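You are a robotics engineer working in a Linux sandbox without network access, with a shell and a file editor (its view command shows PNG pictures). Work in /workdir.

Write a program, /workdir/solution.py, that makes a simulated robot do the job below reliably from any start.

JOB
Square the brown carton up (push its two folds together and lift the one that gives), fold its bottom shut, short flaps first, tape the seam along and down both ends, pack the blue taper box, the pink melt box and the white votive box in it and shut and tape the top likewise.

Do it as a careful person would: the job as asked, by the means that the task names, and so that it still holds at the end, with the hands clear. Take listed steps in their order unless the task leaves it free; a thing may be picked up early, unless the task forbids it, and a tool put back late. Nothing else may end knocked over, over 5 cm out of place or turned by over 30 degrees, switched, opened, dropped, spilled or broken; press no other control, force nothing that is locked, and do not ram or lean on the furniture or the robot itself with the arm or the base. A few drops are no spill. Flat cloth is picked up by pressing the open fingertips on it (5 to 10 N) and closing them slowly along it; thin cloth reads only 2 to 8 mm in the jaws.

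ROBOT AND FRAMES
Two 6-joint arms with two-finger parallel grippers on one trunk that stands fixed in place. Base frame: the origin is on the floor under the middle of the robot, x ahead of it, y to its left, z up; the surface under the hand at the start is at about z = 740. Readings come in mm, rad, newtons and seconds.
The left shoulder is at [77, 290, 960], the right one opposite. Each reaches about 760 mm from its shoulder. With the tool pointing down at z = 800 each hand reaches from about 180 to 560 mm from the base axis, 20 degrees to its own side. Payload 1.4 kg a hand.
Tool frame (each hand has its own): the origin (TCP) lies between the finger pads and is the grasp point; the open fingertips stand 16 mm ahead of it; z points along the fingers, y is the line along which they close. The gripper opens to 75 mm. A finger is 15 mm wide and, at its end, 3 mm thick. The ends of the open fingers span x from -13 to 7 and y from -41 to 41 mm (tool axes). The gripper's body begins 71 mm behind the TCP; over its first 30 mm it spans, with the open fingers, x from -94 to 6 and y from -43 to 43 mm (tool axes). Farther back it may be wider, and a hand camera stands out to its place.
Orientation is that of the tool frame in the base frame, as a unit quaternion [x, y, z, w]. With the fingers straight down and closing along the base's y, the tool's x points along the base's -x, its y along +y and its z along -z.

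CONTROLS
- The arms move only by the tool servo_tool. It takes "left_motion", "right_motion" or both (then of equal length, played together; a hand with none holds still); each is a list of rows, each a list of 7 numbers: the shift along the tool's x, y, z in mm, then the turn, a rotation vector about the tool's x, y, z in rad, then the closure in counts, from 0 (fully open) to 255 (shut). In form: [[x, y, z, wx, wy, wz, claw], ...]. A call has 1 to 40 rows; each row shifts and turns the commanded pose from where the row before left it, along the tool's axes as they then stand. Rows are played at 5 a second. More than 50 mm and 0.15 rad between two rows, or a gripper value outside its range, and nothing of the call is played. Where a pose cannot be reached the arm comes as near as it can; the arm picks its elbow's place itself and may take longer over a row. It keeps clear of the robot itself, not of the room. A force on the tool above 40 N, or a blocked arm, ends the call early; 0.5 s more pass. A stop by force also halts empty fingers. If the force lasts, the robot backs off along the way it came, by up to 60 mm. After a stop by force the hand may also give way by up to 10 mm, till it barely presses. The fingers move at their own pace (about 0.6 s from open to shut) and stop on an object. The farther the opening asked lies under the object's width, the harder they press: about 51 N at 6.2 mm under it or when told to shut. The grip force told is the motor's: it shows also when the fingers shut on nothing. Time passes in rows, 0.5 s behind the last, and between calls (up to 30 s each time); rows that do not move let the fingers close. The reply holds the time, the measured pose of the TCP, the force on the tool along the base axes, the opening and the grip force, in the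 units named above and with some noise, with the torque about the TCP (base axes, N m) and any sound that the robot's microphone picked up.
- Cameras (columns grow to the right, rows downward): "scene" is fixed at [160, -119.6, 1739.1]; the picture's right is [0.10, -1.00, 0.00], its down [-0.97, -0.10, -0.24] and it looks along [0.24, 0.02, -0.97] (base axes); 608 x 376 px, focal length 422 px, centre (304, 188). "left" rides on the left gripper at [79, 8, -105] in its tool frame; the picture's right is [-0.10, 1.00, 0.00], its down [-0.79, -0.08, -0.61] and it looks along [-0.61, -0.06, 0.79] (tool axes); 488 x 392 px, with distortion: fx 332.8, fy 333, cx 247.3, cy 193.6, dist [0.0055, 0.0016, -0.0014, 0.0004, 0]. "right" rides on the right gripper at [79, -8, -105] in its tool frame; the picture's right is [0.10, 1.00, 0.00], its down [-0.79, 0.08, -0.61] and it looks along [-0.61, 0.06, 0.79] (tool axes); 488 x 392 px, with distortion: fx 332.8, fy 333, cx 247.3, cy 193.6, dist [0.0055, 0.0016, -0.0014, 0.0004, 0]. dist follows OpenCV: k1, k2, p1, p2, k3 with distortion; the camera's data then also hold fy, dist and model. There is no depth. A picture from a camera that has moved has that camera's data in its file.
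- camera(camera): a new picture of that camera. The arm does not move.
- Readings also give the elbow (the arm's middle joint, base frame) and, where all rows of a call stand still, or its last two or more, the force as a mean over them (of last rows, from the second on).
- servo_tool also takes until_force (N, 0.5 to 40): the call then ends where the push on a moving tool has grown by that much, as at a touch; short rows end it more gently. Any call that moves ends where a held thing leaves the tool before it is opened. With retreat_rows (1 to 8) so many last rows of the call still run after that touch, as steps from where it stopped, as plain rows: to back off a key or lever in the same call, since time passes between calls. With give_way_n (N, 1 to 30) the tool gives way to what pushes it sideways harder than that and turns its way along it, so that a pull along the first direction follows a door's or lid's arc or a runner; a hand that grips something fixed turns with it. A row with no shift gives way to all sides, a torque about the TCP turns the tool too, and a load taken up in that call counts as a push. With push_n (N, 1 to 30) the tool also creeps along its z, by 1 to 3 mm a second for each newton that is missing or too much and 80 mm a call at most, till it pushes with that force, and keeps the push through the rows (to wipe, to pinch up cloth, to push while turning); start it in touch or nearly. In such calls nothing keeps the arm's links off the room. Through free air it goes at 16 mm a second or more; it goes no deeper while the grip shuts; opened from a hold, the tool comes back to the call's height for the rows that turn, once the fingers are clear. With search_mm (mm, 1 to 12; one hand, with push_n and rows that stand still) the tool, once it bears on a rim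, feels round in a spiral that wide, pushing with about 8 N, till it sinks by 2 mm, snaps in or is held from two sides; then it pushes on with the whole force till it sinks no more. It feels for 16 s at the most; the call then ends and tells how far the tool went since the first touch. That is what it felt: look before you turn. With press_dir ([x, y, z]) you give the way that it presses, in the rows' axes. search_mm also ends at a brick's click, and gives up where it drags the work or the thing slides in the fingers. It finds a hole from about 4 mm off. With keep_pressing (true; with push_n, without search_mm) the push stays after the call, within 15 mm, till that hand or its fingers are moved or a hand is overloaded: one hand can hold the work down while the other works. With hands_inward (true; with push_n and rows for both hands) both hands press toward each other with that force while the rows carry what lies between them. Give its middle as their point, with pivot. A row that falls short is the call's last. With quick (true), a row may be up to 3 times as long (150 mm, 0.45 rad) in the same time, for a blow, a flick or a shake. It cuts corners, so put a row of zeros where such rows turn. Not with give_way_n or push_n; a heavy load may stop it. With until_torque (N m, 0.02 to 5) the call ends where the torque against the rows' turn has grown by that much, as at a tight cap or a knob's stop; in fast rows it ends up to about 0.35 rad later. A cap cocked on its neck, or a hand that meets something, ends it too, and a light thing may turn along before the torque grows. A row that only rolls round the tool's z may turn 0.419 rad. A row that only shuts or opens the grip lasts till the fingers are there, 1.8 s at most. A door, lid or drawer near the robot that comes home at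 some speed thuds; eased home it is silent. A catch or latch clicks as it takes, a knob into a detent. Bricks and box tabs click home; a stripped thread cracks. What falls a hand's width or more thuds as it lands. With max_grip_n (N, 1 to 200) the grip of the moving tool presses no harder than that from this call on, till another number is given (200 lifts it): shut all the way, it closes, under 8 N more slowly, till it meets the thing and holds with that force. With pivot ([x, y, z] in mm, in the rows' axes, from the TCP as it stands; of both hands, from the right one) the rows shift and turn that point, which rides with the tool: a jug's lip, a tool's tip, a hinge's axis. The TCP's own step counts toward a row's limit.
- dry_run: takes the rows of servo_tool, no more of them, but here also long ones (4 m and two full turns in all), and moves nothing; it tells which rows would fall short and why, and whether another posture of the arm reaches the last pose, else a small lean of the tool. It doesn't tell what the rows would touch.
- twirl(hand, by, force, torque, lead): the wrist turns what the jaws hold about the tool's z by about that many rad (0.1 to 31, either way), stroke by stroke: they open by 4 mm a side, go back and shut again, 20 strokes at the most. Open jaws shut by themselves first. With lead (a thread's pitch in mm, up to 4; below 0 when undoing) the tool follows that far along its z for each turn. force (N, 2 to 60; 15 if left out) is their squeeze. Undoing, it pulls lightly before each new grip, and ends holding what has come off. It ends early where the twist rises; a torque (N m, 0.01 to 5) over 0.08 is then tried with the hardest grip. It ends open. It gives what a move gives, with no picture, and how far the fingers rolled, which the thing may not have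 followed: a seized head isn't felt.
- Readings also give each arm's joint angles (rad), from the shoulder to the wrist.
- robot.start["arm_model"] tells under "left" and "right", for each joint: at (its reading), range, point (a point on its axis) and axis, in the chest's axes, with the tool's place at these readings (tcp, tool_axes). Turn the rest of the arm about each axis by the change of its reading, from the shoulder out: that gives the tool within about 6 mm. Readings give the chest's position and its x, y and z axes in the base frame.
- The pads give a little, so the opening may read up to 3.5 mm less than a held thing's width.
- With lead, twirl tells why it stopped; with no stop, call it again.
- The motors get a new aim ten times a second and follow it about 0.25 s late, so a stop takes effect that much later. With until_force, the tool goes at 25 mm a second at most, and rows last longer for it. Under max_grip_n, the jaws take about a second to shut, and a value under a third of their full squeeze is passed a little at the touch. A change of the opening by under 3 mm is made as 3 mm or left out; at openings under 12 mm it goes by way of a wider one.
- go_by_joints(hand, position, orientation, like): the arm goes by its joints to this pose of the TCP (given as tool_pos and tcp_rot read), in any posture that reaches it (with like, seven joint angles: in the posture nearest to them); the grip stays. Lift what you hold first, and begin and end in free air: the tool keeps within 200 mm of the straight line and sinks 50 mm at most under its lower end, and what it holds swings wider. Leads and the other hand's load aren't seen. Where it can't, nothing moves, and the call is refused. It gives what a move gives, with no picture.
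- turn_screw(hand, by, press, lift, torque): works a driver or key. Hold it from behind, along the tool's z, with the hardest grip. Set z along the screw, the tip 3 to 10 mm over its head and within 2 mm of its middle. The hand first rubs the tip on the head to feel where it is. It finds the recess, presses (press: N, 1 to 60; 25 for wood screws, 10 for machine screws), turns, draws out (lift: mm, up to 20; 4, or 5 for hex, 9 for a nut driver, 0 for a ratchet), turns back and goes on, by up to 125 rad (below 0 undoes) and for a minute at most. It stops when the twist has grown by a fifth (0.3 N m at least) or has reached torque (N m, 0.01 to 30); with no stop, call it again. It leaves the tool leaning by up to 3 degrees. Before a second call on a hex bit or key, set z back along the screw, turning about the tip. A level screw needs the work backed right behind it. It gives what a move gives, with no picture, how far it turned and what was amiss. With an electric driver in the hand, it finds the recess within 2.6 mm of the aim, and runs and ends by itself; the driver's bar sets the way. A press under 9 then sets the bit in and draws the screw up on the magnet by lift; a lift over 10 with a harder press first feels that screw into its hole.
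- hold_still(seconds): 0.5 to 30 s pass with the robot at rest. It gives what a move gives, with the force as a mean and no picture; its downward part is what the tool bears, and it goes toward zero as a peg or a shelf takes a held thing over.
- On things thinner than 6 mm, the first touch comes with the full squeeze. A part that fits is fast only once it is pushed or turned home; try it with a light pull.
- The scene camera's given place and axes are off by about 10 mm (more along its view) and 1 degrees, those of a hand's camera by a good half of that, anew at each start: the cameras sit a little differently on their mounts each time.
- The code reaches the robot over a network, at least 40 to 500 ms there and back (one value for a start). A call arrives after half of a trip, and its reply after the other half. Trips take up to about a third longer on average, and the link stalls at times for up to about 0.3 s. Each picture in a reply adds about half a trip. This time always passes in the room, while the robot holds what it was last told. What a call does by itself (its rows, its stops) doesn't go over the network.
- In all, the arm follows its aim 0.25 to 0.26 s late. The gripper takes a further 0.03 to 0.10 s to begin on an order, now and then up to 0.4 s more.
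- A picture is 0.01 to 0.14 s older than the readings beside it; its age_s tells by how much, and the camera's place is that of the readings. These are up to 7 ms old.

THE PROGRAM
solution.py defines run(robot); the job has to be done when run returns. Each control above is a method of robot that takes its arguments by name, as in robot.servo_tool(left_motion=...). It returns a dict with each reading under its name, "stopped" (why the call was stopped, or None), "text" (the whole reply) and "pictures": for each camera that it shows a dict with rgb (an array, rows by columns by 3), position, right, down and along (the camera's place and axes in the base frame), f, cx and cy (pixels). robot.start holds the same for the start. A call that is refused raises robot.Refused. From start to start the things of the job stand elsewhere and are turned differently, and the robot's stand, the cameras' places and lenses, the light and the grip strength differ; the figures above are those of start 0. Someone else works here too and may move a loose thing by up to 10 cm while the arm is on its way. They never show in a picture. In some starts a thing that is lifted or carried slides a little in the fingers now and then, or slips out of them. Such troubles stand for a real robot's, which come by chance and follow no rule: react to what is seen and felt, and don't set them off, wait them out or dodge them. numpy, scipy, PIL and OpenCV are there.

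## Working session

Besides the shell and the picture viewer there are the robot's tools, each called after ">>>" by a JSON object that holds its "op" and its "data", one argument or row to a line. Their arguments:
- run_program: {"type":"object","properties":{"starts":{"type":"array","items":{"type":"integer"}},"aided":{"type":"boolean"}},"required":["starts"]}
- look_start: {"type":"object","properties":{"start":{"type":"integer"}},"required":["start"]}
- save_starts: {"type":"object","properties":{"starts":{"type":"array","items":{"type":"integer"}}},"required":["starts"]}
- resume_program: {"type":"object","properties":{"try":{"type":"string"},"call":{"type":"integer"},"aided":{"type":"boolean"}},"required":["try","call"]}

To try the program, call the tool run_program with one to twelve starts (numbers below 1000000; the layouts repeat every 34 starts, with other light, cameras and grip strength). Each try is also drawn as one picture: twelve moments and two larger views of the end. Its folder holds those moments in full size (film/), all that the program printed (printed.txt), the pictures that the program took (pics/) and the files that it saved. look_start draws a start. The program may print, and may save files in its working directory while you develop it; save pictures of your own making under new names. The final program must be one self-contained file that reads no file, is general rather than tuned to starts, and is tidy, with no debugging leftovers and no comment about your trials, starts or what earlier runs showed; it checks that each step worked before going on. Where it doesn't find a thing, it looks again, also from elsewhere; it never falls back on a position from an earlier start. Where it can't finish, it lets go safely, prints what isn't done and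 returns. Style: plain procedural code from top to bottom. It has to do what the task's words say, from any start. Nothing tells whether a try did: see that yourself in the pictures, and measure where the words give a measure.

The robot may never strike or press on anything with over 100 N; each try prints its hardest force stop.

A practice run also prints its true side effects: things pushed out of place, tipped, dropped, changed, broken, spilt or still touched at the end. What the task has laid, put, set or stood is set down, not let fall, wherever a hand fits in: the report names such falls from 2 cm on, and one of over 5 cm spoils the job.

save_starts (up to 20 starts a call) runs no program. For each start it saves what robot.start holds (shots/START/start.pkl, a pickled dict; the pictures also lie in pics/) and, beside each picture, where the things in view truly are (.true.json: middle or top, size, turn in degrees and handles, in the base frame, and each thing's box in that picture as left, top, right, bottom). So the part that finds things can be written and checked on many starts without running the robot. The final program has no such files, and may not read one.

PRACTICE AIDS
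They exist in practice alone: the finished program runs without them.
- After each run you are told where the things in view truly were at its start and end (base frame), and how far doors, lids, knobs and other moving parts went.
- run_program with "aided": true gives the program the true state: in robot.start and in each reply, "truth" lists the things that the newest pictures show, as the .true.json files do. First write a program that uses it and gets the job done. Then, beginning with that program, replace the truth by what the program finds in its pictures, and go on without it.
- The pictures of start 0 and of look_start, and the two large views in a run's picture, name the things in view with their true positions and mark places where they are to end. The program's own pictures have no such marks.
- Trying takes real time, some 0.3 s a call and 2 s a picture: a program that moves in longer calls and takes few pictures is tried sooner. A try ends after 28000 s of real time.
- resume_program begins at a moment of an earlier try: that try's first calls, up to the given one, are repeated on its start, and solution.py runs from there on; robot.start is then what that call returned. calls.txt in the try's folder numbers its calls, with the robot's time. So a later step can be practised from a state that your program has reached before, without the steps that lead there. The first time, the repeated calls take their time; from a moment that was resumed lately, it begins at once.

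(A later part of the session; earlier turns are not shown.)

```bash
cd /workdir; cat src/d_job.py src/dev.py src/dev2.py body.py; cat mk.sh pr.sh; cat body_main.py body_turn.py body_pack.py
```

```text
# ---------------------------------------------------------------- the job

def get_bearings():
    """Calibrates arms and cameras on the flat carton."""
    spots = ((420, -150), (500, -300), (500, 0))
    for _ in range(3):
        flat = seek('carton', find_flat, 'right', spots)
        park()
        cameras = [shoot('scene')]
        for hand in HANDS:
            for q in viewpoints(hand, flat['middle'], 6):
                travel(hand, (*forward(hand, q)[:2], 255))
                cameras.append(shoot(hand))
            park(hand)
        stayed = norm(seek('carton', find_flat, 'right', spots)['middle'] - flat['middle']) < 5
        if stayed and calibrate(cameras, (*flat['middle'][:2], flat['yaw'], flat['open'])) > 0.6:
            return
    raise Trouble('the cameras could not be calibrated')


def survey():
    """Finds the things of the job and the free room on the table."""
    ROOM['flat'] = flat = seek('carton', find_flat, 'right', ((420, -150), (500, -300), (500, 0)))
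    ROOM['gun'] = ROOM['gun home'] = seek('tape gun', find_gun, 'right', ((450, -450), (450, -200), (400, -650)))
    solids = lying_shape(*flat['middle'][:2], flat['yaw'], flat['open'])
    for name in SIZES:
        seek_box(name)
        solids += box_shape(name, *ROOM[name]['middle'][:2], ROOM[name]['yaw'])
    park()
    ROOM['front'], ROOM['left'] = measure_table(shoot('scene'), solids)
    ROOM['right'] = ROOM['gun']['middle'][1] + 55
    ROOM['spot'] = vec(max(460, ROOM['front'] + 170), max(-135, ROOM['right'] + 290), TABLE)


def seek_lying():
    flat = ROOM['flat']
    ROOM['flat'] = flat = seek('carton', partial(find_lying, flat=flat), 'right', [flat['middle']]); diag_flat()
    ROOM['blocks'] = [(flat['middle'] + Y * 75, Y, (140, 130), TABLE + 160)] if flat['open'] > 50 else []
    return flat


def open_carton():
    for _ in range(5):
        flat = seek_lying()
        if flat['open'] > 72:
            return
        if flat['open'] < 17 and (norm(flat['middle'] - ROOM['spot']) > 22 or abs(flat['yaw'] + 93) > 7):
            drag_flat(flat, ROOM['spot'], -93)
        else:
            square_up(flat)
    raise Trouble('the carton did not square up')


def seek_standing(**expected):
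    carton = dict(ROOM.get('carton', {}), **expected)
    ROOM['carton'] = carton = seek('carton', partial(find_standing, carton=carton), 'right', [carton['middle']]); diag_carton()
    ROOM['blocks'] = [(carton['middle'], heading(carton['yaw']), (118, 88), carton['rim'] + 5 + FLAP * cos(min(carton['bends'])))]
    return carton


def stand_carton():
    flat, middle = ROOM['flat'], vec(max(420, ROOM['front'] + 115), -85, TABLE)
    right, ahead = heading(flat['yaw']), heading(flat['yaw'] + 90)
    edge = flat['middle'] + right * (WIDTH * cos(flat['open']) - 75) - ahead * (DEPTH / 2 + FLAP) + Z * (5 + WIDTH * sin(flat['open']))
    stand_up(edge, ahead, middle, 215, DEPTH + FLAP, -1)
    ROOM['blocks'] = [(middle, X, (130, 130), TABLE + DEPTH + 2 * FLAP)]
    seek_standing(middle=middle, yaw=125, shear=0, give=10, rim=TABLE + DEPTH + FLAP, bends=(0, 0, 0, 0))


# ======== dev harness
import pickle, glob, os, json, time, sys
np.set_printoptions(precision=1, suppress=True, linewidth=170)
DEV = dict(n=0, states={}, truth={}, seen={}, loud=0)
def ints(v): return '(' + ','.join('%d' % round(a) for a in v) + ')'
def notes(r):
    return ' | '.join(l for l in r['text'].split('\n') if l and not l.startswith(('stops so far', 'left_', 'right_', 'time_s', 'chest', 'left joints', 'right joints', 'truth')))
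def _truth(r):
    if isinstance(r.get('truth'), list):
        DEV['seen'] = {t['name']: t for t in r['truth']}; DEV['truth'].update(DEV['seen'])
def keep():
    DEV['states'][DEV['n']] = pickle.dumps((HAND, ROOM, {k: v for k, v in LINK['now'].items() if k not in ('pictures', 'arm_model')}, DEV['truth']))
def dump():
    keep(); pickle.dump(dict(states=DEV['states'], arm=ARM, log=DEV.get('log')), open('states.pkl', 'wb')); pickle.dump(DEV.get('shots', []), open('shots.pkl', 'wb')); json.dump(DEV.get('marks', []), open('marks.json', 'w'))
_call = call
def call(control, **kw):
    if 'before' in DEV and DEV['before'] != DEV['n']: pass
    r = _call(control, **kw); DEV['n'] += 1; _truth(r)
    if control != 'camera' and notes(r): say('   #%d' % DEV['n'], notes(r)[:200])
    return r
_play = play
def play(ways, *a, **kw):
    if not DEV.get('inmove'): keep()
    ok = _play(ways, *a, **kw); keep()
    if kw.get('free') and ok: DEV.setdefault('log', []).append((DEV['n'], [f.name for f in __import__('traceback').extract_stack() if f.name not in ('play', 'move', 'press_on', 'travel')][-1], {h: (place(h) - ways[h][-1][0] - ways[h][-1][1] @ TIP, HAND[h]['load'] is None) for h in ways}))
    if DEV['loud']:
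        out = '#%d' % DEV['n']
        for h in ways:
            q, Q = pose(h); p, R = ways[h][-1][:2]
            out += ' %s %s e%s r%s F%s w%.0f' % (h[0].upper(), ints(p + R @ TIP), ints(q + Q @ TIP - p - R @ TIP), ints(np.degrees(rotvec(Q @ R.T))), ints(LINK['now'][h + '_ft_force']), opening(h))
        print(out, end=''); state()
    return ok
def state(tag=''):
    out = ' ' + (tag and '#%d %ds %s' % (DEV['n'], LINK['now']['time_s'], tag))
    for k, t in sorted(DEV['seen'].items()):
        if k == 'brown carton': out += ' root%s y%d t%d' % (ints(t['centre']), t['yaw'], t['tilt'])
        elif k.startswith('brown carton') and 'now' in t and abs(t['now']) > 2.5 and 'back wall' not in k: out += ' %s=%d' % (''.join(w[0] for w in k.split()[2:]), t['now'])
        elif 'gun' in k and DEV.get('gun') or ' box' in k and DEV.get('boxes'): out += ' %s%s y%d t%d' % (k[0].upper(), ints(t['centre']), t['yaw'], t['tilt'])
    say(out); keep()
def sig(r): return [round(r['time_s'], 1)] + [round(v) for v in [*r['left_tool_pos'], *r['right_tool_pos']]]
def mark(name):
    call('hold_still', seconds=0.5); DEV.setdefault('marks', []).append((name, DEV['n'], sig(LINK['now']))); state('== ' + name)
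def stages(robot, *steps, first=None, last=None):
    at = None
    if robot.start.get('time_s', 0) > 0:
        me = np.array(sig(robot.start)); best = None
        for f in sorted(glob.glob('/workdir/runs/*/marks.json'))[-150:]:
            for name, n, s in json.load(open(f)):
                d = np.abs(me - s) @ ([5] + [1] * 6)
                if best is None or d < best[0]: best = d, f.split('/')[-2], name, n
        print('resumed', best); begin(robot, best[1], best[3]); at = best[2]
    else: begin(robot)
    at = first or at
    for step in steps:
        if at and step.__name__ != at: continue
        if not at: mark(step.__name__)
        at = None; step(); dump()
        if step.__name__ == last: break
    mark(steps[steps.index(step) + 1].__name__ if step is not steps[-1] else 'end')
def begin(robot, run=None, n=0):
    LINK.update(robot=robot, now=robot.start); DEV['n'] = n
    if run:
        old = pickle.load(open(glob.glob('/workdir/runs/%s*' % run)[0] + '/states.pkl', 'rb'))
        ARM.update(old['arm']); DEV['states'] = {k: v for k, v in old['states'].items() if k <= n}
        if n not in DEV['states']: print('WARNING: state of call', max(DEV['states']))
        hand, room, now, DEV['truth'] = pickle.loads(DEV['states'][max(DEV['states'])]); HAND.update(hand); ROOM.update(room)
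        if 'left_tool_pos' not in robot.start: LINK['now'] = now
    else: load_arms(robot.start)
    _truth(robot.start)
def run(robot):
    import traceback
    try: body(robot)
    except Exception: print(" <- ".join("%s:%d" % (f.name, f.lineno) for f in traceback.extract_tb(sys.exc_info()[2])[::-1]), repr(sys.exc_info()[1]))
    dump()
def snap(*names):
    for n in names: call('camera', camera=n)
    keep()
def ang(n): return DEV['truth'].get('brown carton ' + n, {}).get('now')
def true_shear(): return ang('left wall') if 'brown carton left wall' in DEV['seen'] else ang('right wall') if 'brown carton right wall' in DEV['seen'] else 180 - (ang('back wall') or 178)
def true_carton():
    t = DEV['truth']['brown carton']; e = heading(t['yaw']); phi = true_shear(); r = vec(*t['centre'])
    up = r[2] < 830
    d = about(Z, -phi if up else phi) @ e; k = np.cross(Z, e) * (-1 if up else 1)
    c = r + d * 75 + k * 1.75
    yaw = 135 + wrap(t['yaw'] - 135, 180)
    return dict(middle=level(c), yaw=yaw, shear=wrap(bearing(d) - yaw - 90, 180), rim=r[2] + 50.5)
def true_gun():
    t = DEV['truth']['green tape gun']
    return vec(*t['centre']) + about(Z, t['yaw']) @ vec(141, -52, 0), about(Z, t['yaw'])
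def true_flat():
    t = DEV['truth']['brown carton']
    return dict(middle=level(vec(*t['centre']) + heading(t['yaw']) * 75), yaw=t['yaw'], open=true_shear())
def true_lying():
    t = DEV['truth']['brown carton']; e = heading(t['yaw']); a = np.cross(Z, e); phi = true_shear()
    return vec(*t['centre']) + Z * (3.5 + 150 * sin(phi)) + e * 150 * cos(phi) - a * 125.5, a
def standing():
    c = true_carton(); ROOM['blocks'] = [(c['middle'], heading(c['yaw']), (118, 88), c['rim'] + 77)]; return c
if os.environ.get('MOCK'):
    def true_lying(): return vec(315, -45, 893), X
    def true_carton(): return dict(middle=vec(*DEV.get('mc', (450, -120)), 740), yaw=DEV.get('me', 145), shear=0, rim=916 if not ROOM.get('upright') else 843)
def whole(h,q,gap=None):
    P,r=balls(h,q,gap); pts=forward(h,q)[2]
    return np.vstack([P,[pts[1]+(pts[2]-pts[1])*t for t in (0,0.33,0.66,1)]]),np.r_[r,[50]*4]
def apart(A,B): return (np.linalg.norm(A[0][:,None]-B[0][None],axis=2)-A[1][:,None]-B[1][None]).min()
def margin(h,q):
    rng=ARM[h]['range']; return np.degrees(np.minimum(q-rng[:,0]-[0,0,0.35,0,0,0],rng[:,1]-q)).min()
def shelf(h,q):
    P,r=balls(h,q); out=np.column_stack([P[:,0]-160,P[:,2]-870])
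    return (np.linalg.norm(np.maximum(out,0),axis=1)+np.minimum(out.max(axis=1),0)-r).min()
if os.environ.get('MOCK'):
    _plan=plan
    def plan(ways,*a):
        st=_plan(ways,*a); n=len(next(iter(st.values()))); worst=[1e3,1e3,1e3]
        for i in range(1,n):
            q={h:(st[h][i]['q'] if h in st else HAND[h]['q']) for h in HANDS}
            worst=np.minimum(worst,[apart(whole('left',q['left']),whole('right',q['right'])),min(shelf(h,q[h]) for h in st),min(margin(h,q[h]) for h in st)])
        if worst[0]<25 or worst[1]<10 or worst[2]<3:
            import traceback
            print('CHECK #%d'%DEV['n'],'apart %d shelf %d margin %d'%tuple(worst),[('%s:%d'%(f.name,f.lineno)) for f in traceback.extract_stack() if f.name not in('play','move','press_on','plan','travel')][-1])
        return st
def peek(hand, target, frm, dist=260):
    """camera of hand looks at target from direction frm"""
    cam = vec(79, 8 if hand == 'left' else -8, -105); look = unit(vec(-0.61, 0, 0.79)); best = None
    for roll in range(0, 360, 30):
        z = -unit(frm); C = frame(z, np.cross(z, Z) + 1e-3 * X) @ about(Z, roll); R = C @ frame(look, X).T
        p = target + unit(frm) * dist - R @ cam; q = posture(hand, p, R)
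        if q is not None and clearance(hand, q) > 15 and (best is None or margin(hand, q) > best[0]): best = margin(hand, q), p, R
    if best is None: return print('no peek')
    travel(hand, best[1:]); snap(hand)
def true_box(name):
    t = [v for k, v in DEV['truth'].items() if k.startswith(name) and k.endswith('box')][0]
    c = level(t['centre']); az = bearing(c - shoulder('left'))
    return dict(name=name, middle=c, yaw=az + 180 + wrap(t['yaw'] - az, 180))
def contents():
    c = true_carton(); a, b = sides(c)
    print('    contents', [(k[0], ints(((vec(*t['centre']) - c['middle']) @ a, (vec(*t['centre']) - c['middle']) @ b, t['foot_top_z'][0], t['foot_top_z'][1], wrap(t['yaw'] - c['yaw'], 180), t['tilt']))) for k, t in DEV['seen'].items() if k.endswith(' box')], ints(c['middle'][:2]), '%d' % c['yaw'])
if os.environ.get('MOCK'):
    def leads(hand, q, push): return np.zeros(6), np.full(6, 1e-4)

_shoot = shoot
def shoot(name):
    c = _shoot(name); keep()
    DEV.setdefault('shots', []).append(dict({k: v for k, v in c.items() if k not in ('image', 'tint', 'shown')}, n=DEV['n'], png=cv2.imencode('.png', np.dstack([np.uint8(c['image']), c['shown']]))[1], truth=dict(DEV['truth']), seen=list(DEV['seen']), room=pickle.dumps(ROOM), by=[f.name for f in __import__('traceback').extract_stack()][-4:-1]))
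    return c
def say(*a, **k): print(*a, **k, file=DEV.setdefault('file', None) or DEV.update(file=open('diag.txt', 'w', 1)) or DEV['file'])
def diag(f):
    def g(*a):
        try: say('#%d' % DEV['n'], f(*a))
        except Exception as e: say('#%d' % DEV['n'], f.__name__, repr(e))
    return g
@diag
def diag_box(n, tag):
    b, t = ROOM[n], true_box(n); return '%s %s %s err%s fit%s' % (n, tag, ints([*t['middle'][:2], t['yaw']]), ints([*(b['middle'] - t['middle'])[:2], wrap(b['yaw'] - t['yaw'], 180)]), ints(100 * vec(*DEV['fit'])))
@diag
def diag_flat():
    b, t = ROOM['flat'], true_flat(); return 'flat %s err%s fit%s' % (ints([*t['middle'][:2], t['yaw'], t['open']]), ints([*(b['middle'] - t['middle'])[:2], b['yaw'] - t['yaw'], b['open'] - t['open']]), ints(100 * vec(*DEV['fit'])))
@diag
def diag_carton():
    b, t = ROOM['carton'], true_carton(); up = b['rim'] < 900
    return 'carton %s err%s fit%s bends%s true%s' % (ints([*t['middle'][:2], t['yaw'], t['shear'], t['rim']]), ints([*(b['middle'] - t['middle'])[:2], wrap(b['yaw'] - t['yaw'], 180), b['shear'] - t['shear']]), ints(100 * vec(*DEV['fit'])), ints(DEV['at'][4:]), [ang('%s %s flap' % (k, 'top' if up else 'bottom')) for k in ('left', 'right', 'front', 'back')])
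def body(robot):
    def s_calib(): get_bearings(); say('calib', [len(g) for g in DEV['gaps']], ints(DEV['x'][30:]))
    def s_boxes(): survey(); say('room', ROOM['front'], ROOM['left'], ints(ROOM['spot'])); clear_boxes(ROOM['spot'][1] + 310)
    def s_open(): open_carton()
    def s_stand(): stand_carton()
    stages(robot, s_calib, s_boxes, s_open, s_stand)
cat src/a_motion.py $(ls src/b_*.py 2>/dev/null) src/c_steps.py $(ls src/d_*.py 2>/dev/null) src/dev.py src/dev2.py body.py > solution.py && if [ -n "$1" ]; then python mock.py "$@" | grep -E 'MOCK|Trouble|Error|CHECK' | cut -c1-220 | tail -${T:-24}; fi
for d in runs/$1*; do echo "--- $d"; cat $d/diag.txt $d/printed.txt | sed -E 's/ [bflr]bf=(89|90)//g; s/ [lr]w=(89|90)//g; s/ t90//g; s/ t0//g; s/ \(the readings are from after the stop\)//; s/; the commanded pose is now the measured one//' | grep -E "${G:-.}" | grep -vE "${V:-^$}" | cut -c1-${W:-170}; done
def body(robot):
    CX = 420; DEV.update(mc=(CX, -85), me=125); MOCK = os.environ.get('MOCK')
    TC, TE = (435, -100), 143
    def s_drag():
        park(); snap('scene'); drag_flat(true_flat(), vec(470, -135, 740), -93); snap('scene')
    def s_square():
        for attempt in range(3):
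            square_up(true_flat() if not MOCK else dict(middle=vec(470,-135,740),yaw=-93,open=attempt*25))
            flat = true_flat(); ROOM['blocks'] = [(flat['middle'] + Y * 75, Y, (140, 130), 900)]
            park(); snap('scene'); state('squared')
            if true_shear() > 75: break
    def s_stand():
        stand_up(*true_lying(), vec(CX, -85, 740), 125 + 90, 176, -1); snap('scene'); standing(); park(); snap('scene')
    def s_short():
        for name in ('near end', 'far end'):
            fold_flap('right', standing(), name); snap('right'); state(name)
            crease_flap(standing(), name); park(); snap('scene'); state('creased')
    def s_long():
        carry(standing(), vec(*TC, 740), TE); DEV.update(mc=TC, me=TE); park(); snap('scene'); state('carried')
        for name in ('far side', 'near side'):
            fold_flap('left', standing(), name); park(); snap('scene'); state(name)
    def s_hold():
        DEV.update(mc=TC, me=TE); hold_shut(standing())
    def s_gun():
        c = true_carton(); ROOM['blocks'] = [(c['middle'], heading(c['yaw']), (110, 80), c['rim'] + 5)]
        gun = vec(462, -443, 769) + about(Z, 6) @ vec(141, -52, 0), about(Z, 6); ROOM['home'] = gun
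        roll = vec(425, -415, 769); G = about(Z, 68); goal = roll - G @ vec(-109, 62, 0), G
        shift_gun(gun, goal); snap('right'); DEV['gun'] = 1; state('gun')
        if 'green tape gun' in DEV['seen'] and not MOCK: goal = true_gun()
        ROOM['gun'] = goal; ROOM['grasp'] = take_gun(goal); snap('right'); state('taken')
    def s_tape():
        DEV.update(mc=TC, me=TE); ROOM['carton'] = true_carton()
        tape_seam(ROOM['carton'], ROOM['grasp'])
    def end():
        c = ROOM['carton']; along, across = sides(c); p, R = pose('right')
        move(dict(right=[(p + along * 25, R), (p + along * 25 + Z * 100, R)]), shift=10); lift_off('left', 60); snap('scene')
        park('left'); lay_gun(ROOM['gun'], ROOM['grasp']); park(); snap('scene')
        top = vec(*c['middle'][:2], c['rim'])
        peek('left', top + along * 105 - Z * 30, along + Z * 0.8 - across * 0.3); park()
        peek('right', top - along * 105 - Z * 30, -along + Z * 0.9 + across * 0.6); park()
    stages(robot, s_drag, s_square, s_stand, s_short, s_long, s_hold, s_gun, s_tape, end)
def body(robot):
    begin(robot, '063', 234); DEV.update(mc=(420, -122), me=148)
    snap('scene'); c = true_carton(); ROOM['blocks'] = [(c['middle'], heading(c['yaw']), (110, 80), 920)]
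    align(c, vec(425, -50, 740), 180); snap('scene'); state('aligned'); DEV.update(mc=(435, -60), me=177)
    c = true_carton(); print(c)
    turn_over(c); ROOM['upright'] = 1
    standing(); park(); snap('scene'); mark('upright')
def body(robot):
    begin(robot, '074', 275); ROOM['upright'] = 1; DEV.update(mc=(434, -38), me=176, boxes=1)
    def take(name, grasp):
        box = true_box(name); room = clearance('left', posture('left', *on_box(box, grasp, 40)[:2]), 75); print(name, 'clear', room)
        if room < 0 and not os.environ.get('MOCK'): raise Trouble('near')
        take_box(box, grasp)
    snap('scene')
    carry(standing(), vec(440, -130, 740), 180); DEV.update(mc=(440, -130), me=180); park(); snap('scene'); standing()
    take('pink', (0, 0)); lay_box(dict(name='pink', middle=vec(315, 420, 740), yaw=270), (0, 0)); snap('left')
    take('blue', (0, 0)); lay_box(dict(name='blue', middle=vec(390, 240, 740), yaw=180), (0, 0)); park(); snap('scene')
    carry(standing(), vec(415, -25, 740), 230); DEV.update(mc=(415, -25), me=50); park(); snap('scene'); mark('carried'); standing()
    for name in ('blue', 'pink', 'white'):
        c = standing(); c['yaw'] = 50 + wrap(c['yaw'] - 50, 180); along, across = sides(c)
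        grasp = (15, 15) if name == 'blue' else (30, 4)
        take(name, grasp)
        if name == 'blue': pack_box(dict(name=name, middle=c['middle'] + Z * 8, yaw=c['yaw']), grasp, c)
        if name == 'pink': pack_box(dict(name=name, middle=c['middle'] - along * 40 + Z * 34, yaw=c['yaw'] + 90), grasp, c)
        if name == 'white': pack_box(dict(name=name, middle=c['middle'] + along * 2 + Z * 34, yaw=c['yaw'] + 90), grasp, c, c['middle'] + along * 25 + Z * 34)
        park(); snap('scene'); contents(); mark(name)
```

```bash
cd /workdir; cat tr.py off.py pv.py mock.py
```

```text
"""tr.py RUN first last : hands and carton per call"""
import sys
exec(open('off.py').read())
st=states(sys.argv[1]); ARM.update(pickle.load(open(glob.glob("runs/%s*"%sys.argv[1])[0]+"/states.pkl","rb"))["arm"])
for k in sorted(st):
    if int(sys.argv[2])<=k<=int(sys.argv[3]):
        H,room,now,T=pickle.loads(st[k]); LINK['now']=now; HAND.update(H); DEV['truth']=DEV['seen']=T
        out='#%d'%k
        for h in (sys.argv[4:] or HANDS):
            g=H[h]['goal']; out+=' %s%s e%s F%s w%d'%(h[0].upper(),ints(place(h)),ints(place(h)-g[0]-g[1]@TIP),ints(now[h+'_ft_force']),opening(h))+(" q"+ints(np.degrees(joints(h)))+" lag"+str(np.degrees(H[h]["told"]-joints(h))) if os.environ.get("Q") else "")
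        print(out,end=''); state()
"""offline use of the sources"""
import pickle,glob,os

for f in sorted(glob.glob('/workdir/src/[a-d]_*.py'))+['/workdir/src/dev.py','/workdir/src/dev2.py']: exec(open(f).read())
class Rb:
    start=pickle.load(open('/workdir/shots/18/start.pkl','rb')); Refused=KeyError
    def go_by_joints(**k): return dict(text='')
begin(Rb)
def states(run): return pickle.load(open(glob.glob('/workdir/runs/%s*'%run)[0]+'/states.pkl','rb'))['states']
def at_call(run,n):
    st=states(run); H,room,now,DEV['truth']=pickle.loads(st[max(k for k in st if k<=n)]); DEV['seen']=DEV['truth']
    HAND.update(H); ROOM.update(room); LINK['now']=now
say=print
exec(open('off.py').read())
S=(0,2,4,12,19,20,22,23,25,26,27,46)
def load(s):
    d=pickle.load(open(f'runs/082_start{s}/calib.pkl','rb'))
    for c in [d['ground']]+[t[-1] for t in d['tips']+d['looks']]: c['image']=c.pop('rgb').astype(np.float32)
    return d
def save(rows,name='view/m.png'):
    w=max(len(r) for r in rows); rows=[r+[r[0]*0]*(w-len(r)) for r in rows]
    cv2.imwrite(name,np.vstack([np.hstack(r) for r in rows])[:,:,::-1].clip(0,255).astype(np.uint8))
def draw(cam,solids,col=(255,0,0),z=1):
    m=outline(cam,solids); e=(m-cv2.erode(m,np.ones((3,3))))>0; cam['image'][e]=col
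def tile(ims,n): return [ims[i:i+n] for i in range(0,len(ims),n)]
"""mock.py START | RUN CALL : runs solution.py on a kinematic stand-in (no physics)."""
import sys,glob,pickle,os,runpy,numpy as np,kin,lay,traceback
from scipy.spatial.transform import Rotation as Rot
class Mock:
    class Refused(Exception): pass
    def __init__(s,start,run=None,n=0):
        s.M,s.start=kin.load(start); s.q={h:s.M[h]['at'].copy() for h in s.M}; s.truth=list(lay.things(start).values()); s.t=0; s.claw={h:0 for h in s.M}
        s.pics=s.start['pictures']
        if run:
            st=pickle.load(open(run+'/states.pkl','rb'))['states']; H,room,now,truth=pickle.loads(st[max(k for k in st if k<=n)])
            s.q={h:H[h]['q'] for h in H}; s.cmd={h:H[h]['aim'] for h in H}; s.claw={h:H[h]['claw'] for h in H}
            s.truth=[dict(v,name=k) for k,v in truth.items()]
            s.t=now['time_s']; s.start=s.reply(); s.start.update({k:now[k] for k in ('left_tool_pos','right_tool_pos')})
        else:
            s.cmd={h:kin.fk(s.M[h],s.q[h])[:2] for h in s.M}; s.start=dict(s.start,truth=s.truth)
    def reply(s):
        r=dict(time_s=s.t,stopped=None,text='',pictures={},truth=s.truth)
        for h in s.M:
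            p,R=kin.fk(s.M[h],s.q[h])[:2]
            r.update({h+'_tool_pos':p.tolist(),h+'_tcp_rot':Rot.from_matrix(R).as_quat().tolist(),h+'_ft_force':[0,0,0],h+'_moment':[0,0,0],h+'_gripper_width':75-s.claw[h]/255*75,h+'_finger_force':0,h+'_joint angles':np.insert(s.q[h],2,0).tolist()})
        return r
    def servo_tool(s,**kw):
        LAG=0
        for h in s.M:
            rows=kw.get(h+'_motion') or []
            assert len(rows)<=40
            for r in rows:
                assert np.linalg.norm(r[:3])<=50 and np.linalg.norm(r[3:6])<=0.15 and 0<=r[6]<=255,r
                p,R=s.cmd[h]; s.cmd[h]=(p+R@r[:3],R@Rot.from_rotvec(r[3:6]).as_matrix()); s.claw[h]=r[6]
                q,e=kin.ik(s.M[h],*s.cmd[h],s.q[h])
                if e>3: print('MOCK: out of reach',h,s.cmd[h][0],e)
                s.q[h]=np.clip(s.q[h],q-LAG,q+LAG)
        s.t+=0.8+0.2*max(len(kw.get(h+'_motion') or []) for h in s.M)
        return s.reply()
    def go_by_joints(s,hand,position,orientation,like): s.cmd[hand]=np.array(position),Rot.from_quat(orientation).as_matrix(); return s.reply()
    def hold_still(s,seconds): s.t+=seconds; return s.reply()
    def camera(s,camera): return dict(pictures={camera:s.pics[camera]},text='',truth=s.truth)
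if len(sys.argv)>2:
    run=glob.glob('/workdir/runs/%s*'%sys.argv[1])[0]; r=Mock(int(run.split('start')[1])%34,run,int(sys.argv[2]))
else: r=Mock(int(sys.argv[1]))
os.makedirs('/tmp/mock',exist_ok=True); os.chdir('/tmp/mock'); os.environ['MOCK']='1'
runpy.run_path('/workdir/solution.py')['run'](r); print('MOCK END, time %.0f'%r.t)
```

```bash
cd /workdir; sh pr.sh 087 | head -150
```

```text
--- runs/087_start12
 #3 2s == s_calib root(488,-231,742) y-99
calib [147, 101, 114, 96, 124, 85, 67, 89, 14, 52, 51, 53, 53] (-4,1,2,0,1,0,-31,-3,0)
 #35 88s == s_boxes root(488,-231,742) y-99
room 350 160 (520,-135,740)
#43 pink hover (436,-44,190) err(-2,3,-1) fit(87,100)
#53 blue hover (521,78,147) err(-6,6,-1) fit(57,92)
route:417 <- travel:440 <- hook_box:1205 <- take_box:1222 <- clear_boxes:1260 <- s_boxes:1629 <- stages:1523 <- body:1632 <- run:1538 Trouble('a pose is out of reach')
--- runs/087_start23
 #3 2s == s_calib root(411,-144,742) y-12
calib [165, 53, 83, 73, 69, 107, 93, 88, 67, 90, 92, 56, 105] (-1,2,6,0,0,0,5,5,-1)
 #37 100s == s_boxes root(411,-144,742) y-12
room 202 312 (460,-82,740)
#45 blue hover (391,189,84) err(-3,2,-1) fit(58,99)
#55 pink hover (538,227,194) err(-6,-1,-1) fit(92,100)
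#65 white hover (541,98,142) err(-4,0,0) fit(89,87)
 #74 178s == s_open root(411,-144,742) y-12
#76 flat (484,-160,-12,2) err(2,1,0,0) fit(79,100)
#87 flat (448,-99,-90,2) err(0,2,0,-1) fit(79,99)
   #93 stopped in row 9 (left hand): the force on the tool passed its limit at 40 N
    dz 8.83950805217512
#102 flat (448,-98,-90,2) err(0,2,0,-1) fit(79,99)
   #108 stopped in row 7 (left hand): the force on the tool passed its limit at 40 N
    dz 0.3534789734339938
#118 flat (448,-98,-90,2) err(0,1,0,0) fit(79,100)
    dz 9.491034424119562
#133 flat (468,-106,-93,2) err(1,1,1,-1) fit(79,99)
open_carton:1448 <- s_open:1630 <- stages:1523 <- body:1632 <- run:1538 Trouble('the carton did not square up')
--- runs/087_start27
 #3 3s == s_calib root(419,-142,742) y-98
   #26 right hand out of reach, approached as far as the arm can: row 28 (row 28: the arm would meet the robot's body; short by 2.0 mm and 0.087 rad)
calib [164, 51, 100, 117, 93, 105, 81, 51, 114, 72, 79, 49, 63] (2,-2,3,0,-1,0,11,-2,0)
 #39 121s == s_boxes root(419,-142,742) y-98
room 206 268 (460,-135,740)
#47 white hover (275,197,97) err(-2,0,0) fit(85,86)
#57 pink hover (394,100,163) err(-2,2,-1) fit(97,98)
#67 blue hover (575,157,93) err(0,1,0) fit(56,98)
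 #76 217s == s_open root(419,-142,742) y-98
#78 flat (409,-216,-98,2) err(-3,0,0,1) fit(80,97)
#87 flat (463,-136,-93,2) err(-4,1,-1,1) fit(77,100)
   #93 stopped in row 9 (left hand): the force on the tool passed its limit at 40 N
    dz 2.1272365359504875
     touch (-1,3,-2) (429,-266,788)  root(486,-61,742) y-98
     35 (-31,-4,-20) (390,-202,866)  root(486,-61,742) y-98
     55 (-31,-11,-17) (386,-169,892)  root(486,-61,742) y-98
     75 (-31,-12,-17) (386,-131,917)  root(486,-61,742) y-98
     95 (-31,-12,-17) (388,-88,926)  root(486,-61,742) y-98
     125 (-30,-14,-17) (393,-24,910)  root(486,-61,742) y-98
   #116 the left forearm leant on something, up to 14 N
   #117 the left forearm leant on something, up to 23 N
     150 (-33,-10,-26) (400,-3,895)  root(487,-61,742) y-98
   #118 the left forearm leant on something, up to 23 N
#123 flat (476,-135,-98,2) err(-3,1,0,1) fit(76,100)
   #130 stopped in row 7 (left hand): the force on the tool passed its limit at 40 N
    dz 9.730656028156545
#139 flat (473,-133,-98,2) err(-3,0,0,2) fit(76,99)
   #146 stopped in row 10 (left hand): the force on the tool passed its limit at 40 N
    dz 9.780383865978479
#155 flat (470,-131,-98,2) err(-3,1,0,1) fit(76,100)
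   #162 stopped in row 8 (left hand): the force on the tool passed its limit at 40 N
    dz 9.713559179890808
open_carton:1448 <- s_open:1630 <- stages:1523 <- body:1632 <- run:1538 Trouble('the carton did not square up')
--- runs/087_start4
 #3 3s == s_calib root(513,-79,742) y-83
calib [133, 12, 84, 98, 86, 122, 89, 86, 77, 82, 64, 63, 65] (-1,0,0,0,0,0,-6,-5,0)
 #37 105s == s_boxes root(513,-79,742) y-83
room 342 368 (512,-35,740)
#45 blue hover (479,277,182) err(-7,2,0) fit(59,95)
#55 pink hover (455,144,172) err(-4,0,-1) fit(88,97)
#62 pink hover (500,193,174) err(-4,0,-1) fit(62,72)
#64 pink hover (500,193,174) err(-6,3,0) fit(87,94)
route:417 <- travel:440 <- hook_box:1205 <- take_box:1222 <- clear_boxes:1260 <- s_boxes:1629 <- stages:1523 <- body:1632 <- run:1538 Trouble('a pose is out of reach')
--- runs/087_start7
 #3 2s == s_calib root(474,-61,742) y-79
calib [132, 48, 89, 111, 117, 109, 72, 104, 66, 76, 64, 54, 64] (-2,4,0,1,1,0,-17,21,-1)
 #37 101s == s_boxes root(474,-61,742) y-79
room 302 308 (472,-86,740)
#46 pink hover (411,109,187) err(0,0,-1) fit(88,100)
#56 white hover (558,176,142) err(-4,2,0) fit(48,89)
route:417 <- travel:440 <- hook_box:1205 <- take_box:1222 <- clear_boxes:1260 <- s_boxes:1629 <- stages:1523 <- body:1632 <- run:1538 Trouble('a pose is out of reach')
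```

```bash
cd /workdir; Q=1 python tr.py 087_start27 87 100 | cut -c1-330; sed -n 91,96p runs/087_start27/calls.txt | cut -c1-400; ls runs/087_start27 runs/087_start27/film
```

```text
#87 L(53,601,1027) e(-7,2,1) F(0,4,3) w0 q(-91,-4,94,71,90,4) lag[-0.1 -1.7  1.7 -1.6 -1.  -0.6] R(7,-592,1022) e(0,0,0) F(0,0,1) w0 q(-97,-4,95,73,92,4) lag[-0.3  0.6  0.5  1.1  0.6  0.1]  root(467,-61,742) y-93 t0
#88 L(53,600,1027) e(0,0,0) F(1,4,3) w0 q(-91,-4,94,71,90,4) lag[-0.1 -1.7  1.6 -1.5 -0.9 -0.6] R(501,-82,810) e(-7,6,-5) F(-3,0,2) w0 q(22,52,63,57,69,-62) lag[-0.5  1.5 -0.1 -0.8 -0.9 -0.9]  root(467,-61,742) y-93 t0
#89 L(316,-65,789) e(0,0,0) F(0,0,2) w0 q(65,33,113,8,106,-54) lag[ 0.3  1.3  0.7 -2.   1.5 -0.6] R(501,-83,809) e(0,0,0) F(-2,-1,2) w0 q(22,52,63,57,69,-62) lag[-0.4  1.4 -0.1 -0.8 -0.9 -0.9]  root(467,-61,742) y-93 t0
#90 L(317,-64,756) e(-1,1,-1) F(0,0,2) w0 q(65,38,114,2,106,-54) lag[-0.3  1.2  0.8 -1.5  1.1  0.9] R(500,-93,752) e(-7,-5,-6) F(-1,1,4) w0 q(21,57,68,49,70,-62) lag[-0.4  1.1  0.7 -2.6  0.7  0.1]  root(467,-61,742) y-93 t0
#91 L(312,-55,736) e(-7,10,-7) F(0,0,13) w0 q(65,41,115,1,106,-54) lag[-0.3  4.2  1.7  3.1 -3.9  2. ] R(498,-95,749) e(-10,-7,0) F(0,2,23) w0 q(21,57,69,49,70,-62) lag[-0.4  7.6  3.4 -0.5  3.9  0.1]  root(467,-61,742) y-93 t0
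#92 L(314,-56,738) e(0,0,-5) F(-3,0,7) w0 q(65,40,114,0,106,-54) lag[-0.3  1.8  0.3 -2.   0.4  0.6] R(498,-95,748) e(-10,-7,-1) F(1,1,23) w0 q(21,57,69,49,70,-62) lag[-0.4  7.6  3.4 -0.5  3.9  0.1]  root(467,-61,742) y-93 t0
#94 L(339,-72,742) e(0,0,0) F(0,0,0) w0 q(63,42,111,-2,105,-56) lag[0. 0. 0. 0. 0. 0.] R(504,-92,753) e(-3,-4,4) F(0,0,2) w0 q(21,57,68,48,70,-62) lag[-0.4  7.7  3.8  0.4  4.  -0.2]  root(473,-61,742) y-95 t0
#95 L(351,-67,748) e(8,0,3) F(-2,0,-4) w0 q(61,42,110,-1,105,-57) lag[-0.8 -2.7 -1.6 -0.6  0.9 -1.3] R(506,-92,753) e(-1,-3,4) F(2,1,1) w0 q(21,57,68,47,70,-62) lag[-0.4  7.7  3.8  0.9  3.9 -0.2]  root(479,-60,742) y-97 t0
#96 L(356,-66,748) e(11,1,5) F(-5,4,2) w0 q(61,42,110,-1,105,-58) lag[-0.6  1.1 -1.5 -3.1  0.7 -1.3] R(507,-92,753) e(-1,-3,4) F(1,0,1) w0 q(21,57,68,47,70,-62) lag[-0.4  7.7  3.8  1.   3.8 -0.2]  root(484,-61,742) y-98 t0 lbf=-2
#97 L(354,-63,738) e(8,4,-3) F(1,-1,10) w0 q(61,43,110,-1,105,-58) lag[-0.1  4.1  1.7  5.4 -5.7  1.1] R(506,-92,753) e(0,0,0) F(1,1,0) w0 q(21,57,68,48,70,-62) lag[-0.4  7.7  3.8  0.7  3.8 -0.2]  root(486,-61,742) y-98 t0
#98 L(354,-63,738) e(8,4,-3) F(0,-1,12) w0 q(61,43,110,-1,105,-58) lag[-0.1  4.1  1.6  5.5 -5.7  1.1] R(533,-81,876) e(0,0,0) F(0,0,-3) w0 q(20,45,63,54,67,-62) lag[ 0.4  6.   0.8  1.8  3.2 -0.1]  root(486,-61,742) y-98 t0
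#99 L(354,-63,738) e(8,4,-3) F(0,-1,12) w0 q(61,43,110,-1,105,-58) lag[-0.1  4.1  1.6  5.6 -5.7  1.1] R(422,-316,819) e(0,0,0) F(-1,0,2) w0 q(-17,37,94,51,57,-13) lag[-0.4  4.2  2.6 -0.1  8.5  1.1]  root(486,-61,742) y-98 t0
#100 L(354,-63,738) e(8,4,-4) F(-1,1,12) w0 q(61,43,110,-1,105,-58) lag[-0.1  4.1  1.6  5.5 -5.7  1.1] R(426,-313,788) e(36,23,36) F(0,-1,2) w0 q(-16,41,95,46,57,-13) lag[-1.1  4.5  2.8 -0.2 10.5  0.6]  root(486,-61,742) y-98 t0
91 278.6 s servo_tool
92 280.2 s servo_tool
93 283.1 s servo_tool
94 284.3 s go_by_joints
95 286.0 s servo_tool
96 287.4 s servo_tool
runs/087_start27:
calls.txt
diag.txt
film
film.png
marks.json
pics
printed.txt
shots.pkl
solution.py
states.pkl

runs/087_start27/film:
00_0s.png
01_23s.png
02_77s.png
03_105s.png
04_122s.png
05_134s.png
06_173s.png
07_239s.png
08_289s.png
09_357s.png
10_472s.png
11_514s.png
```

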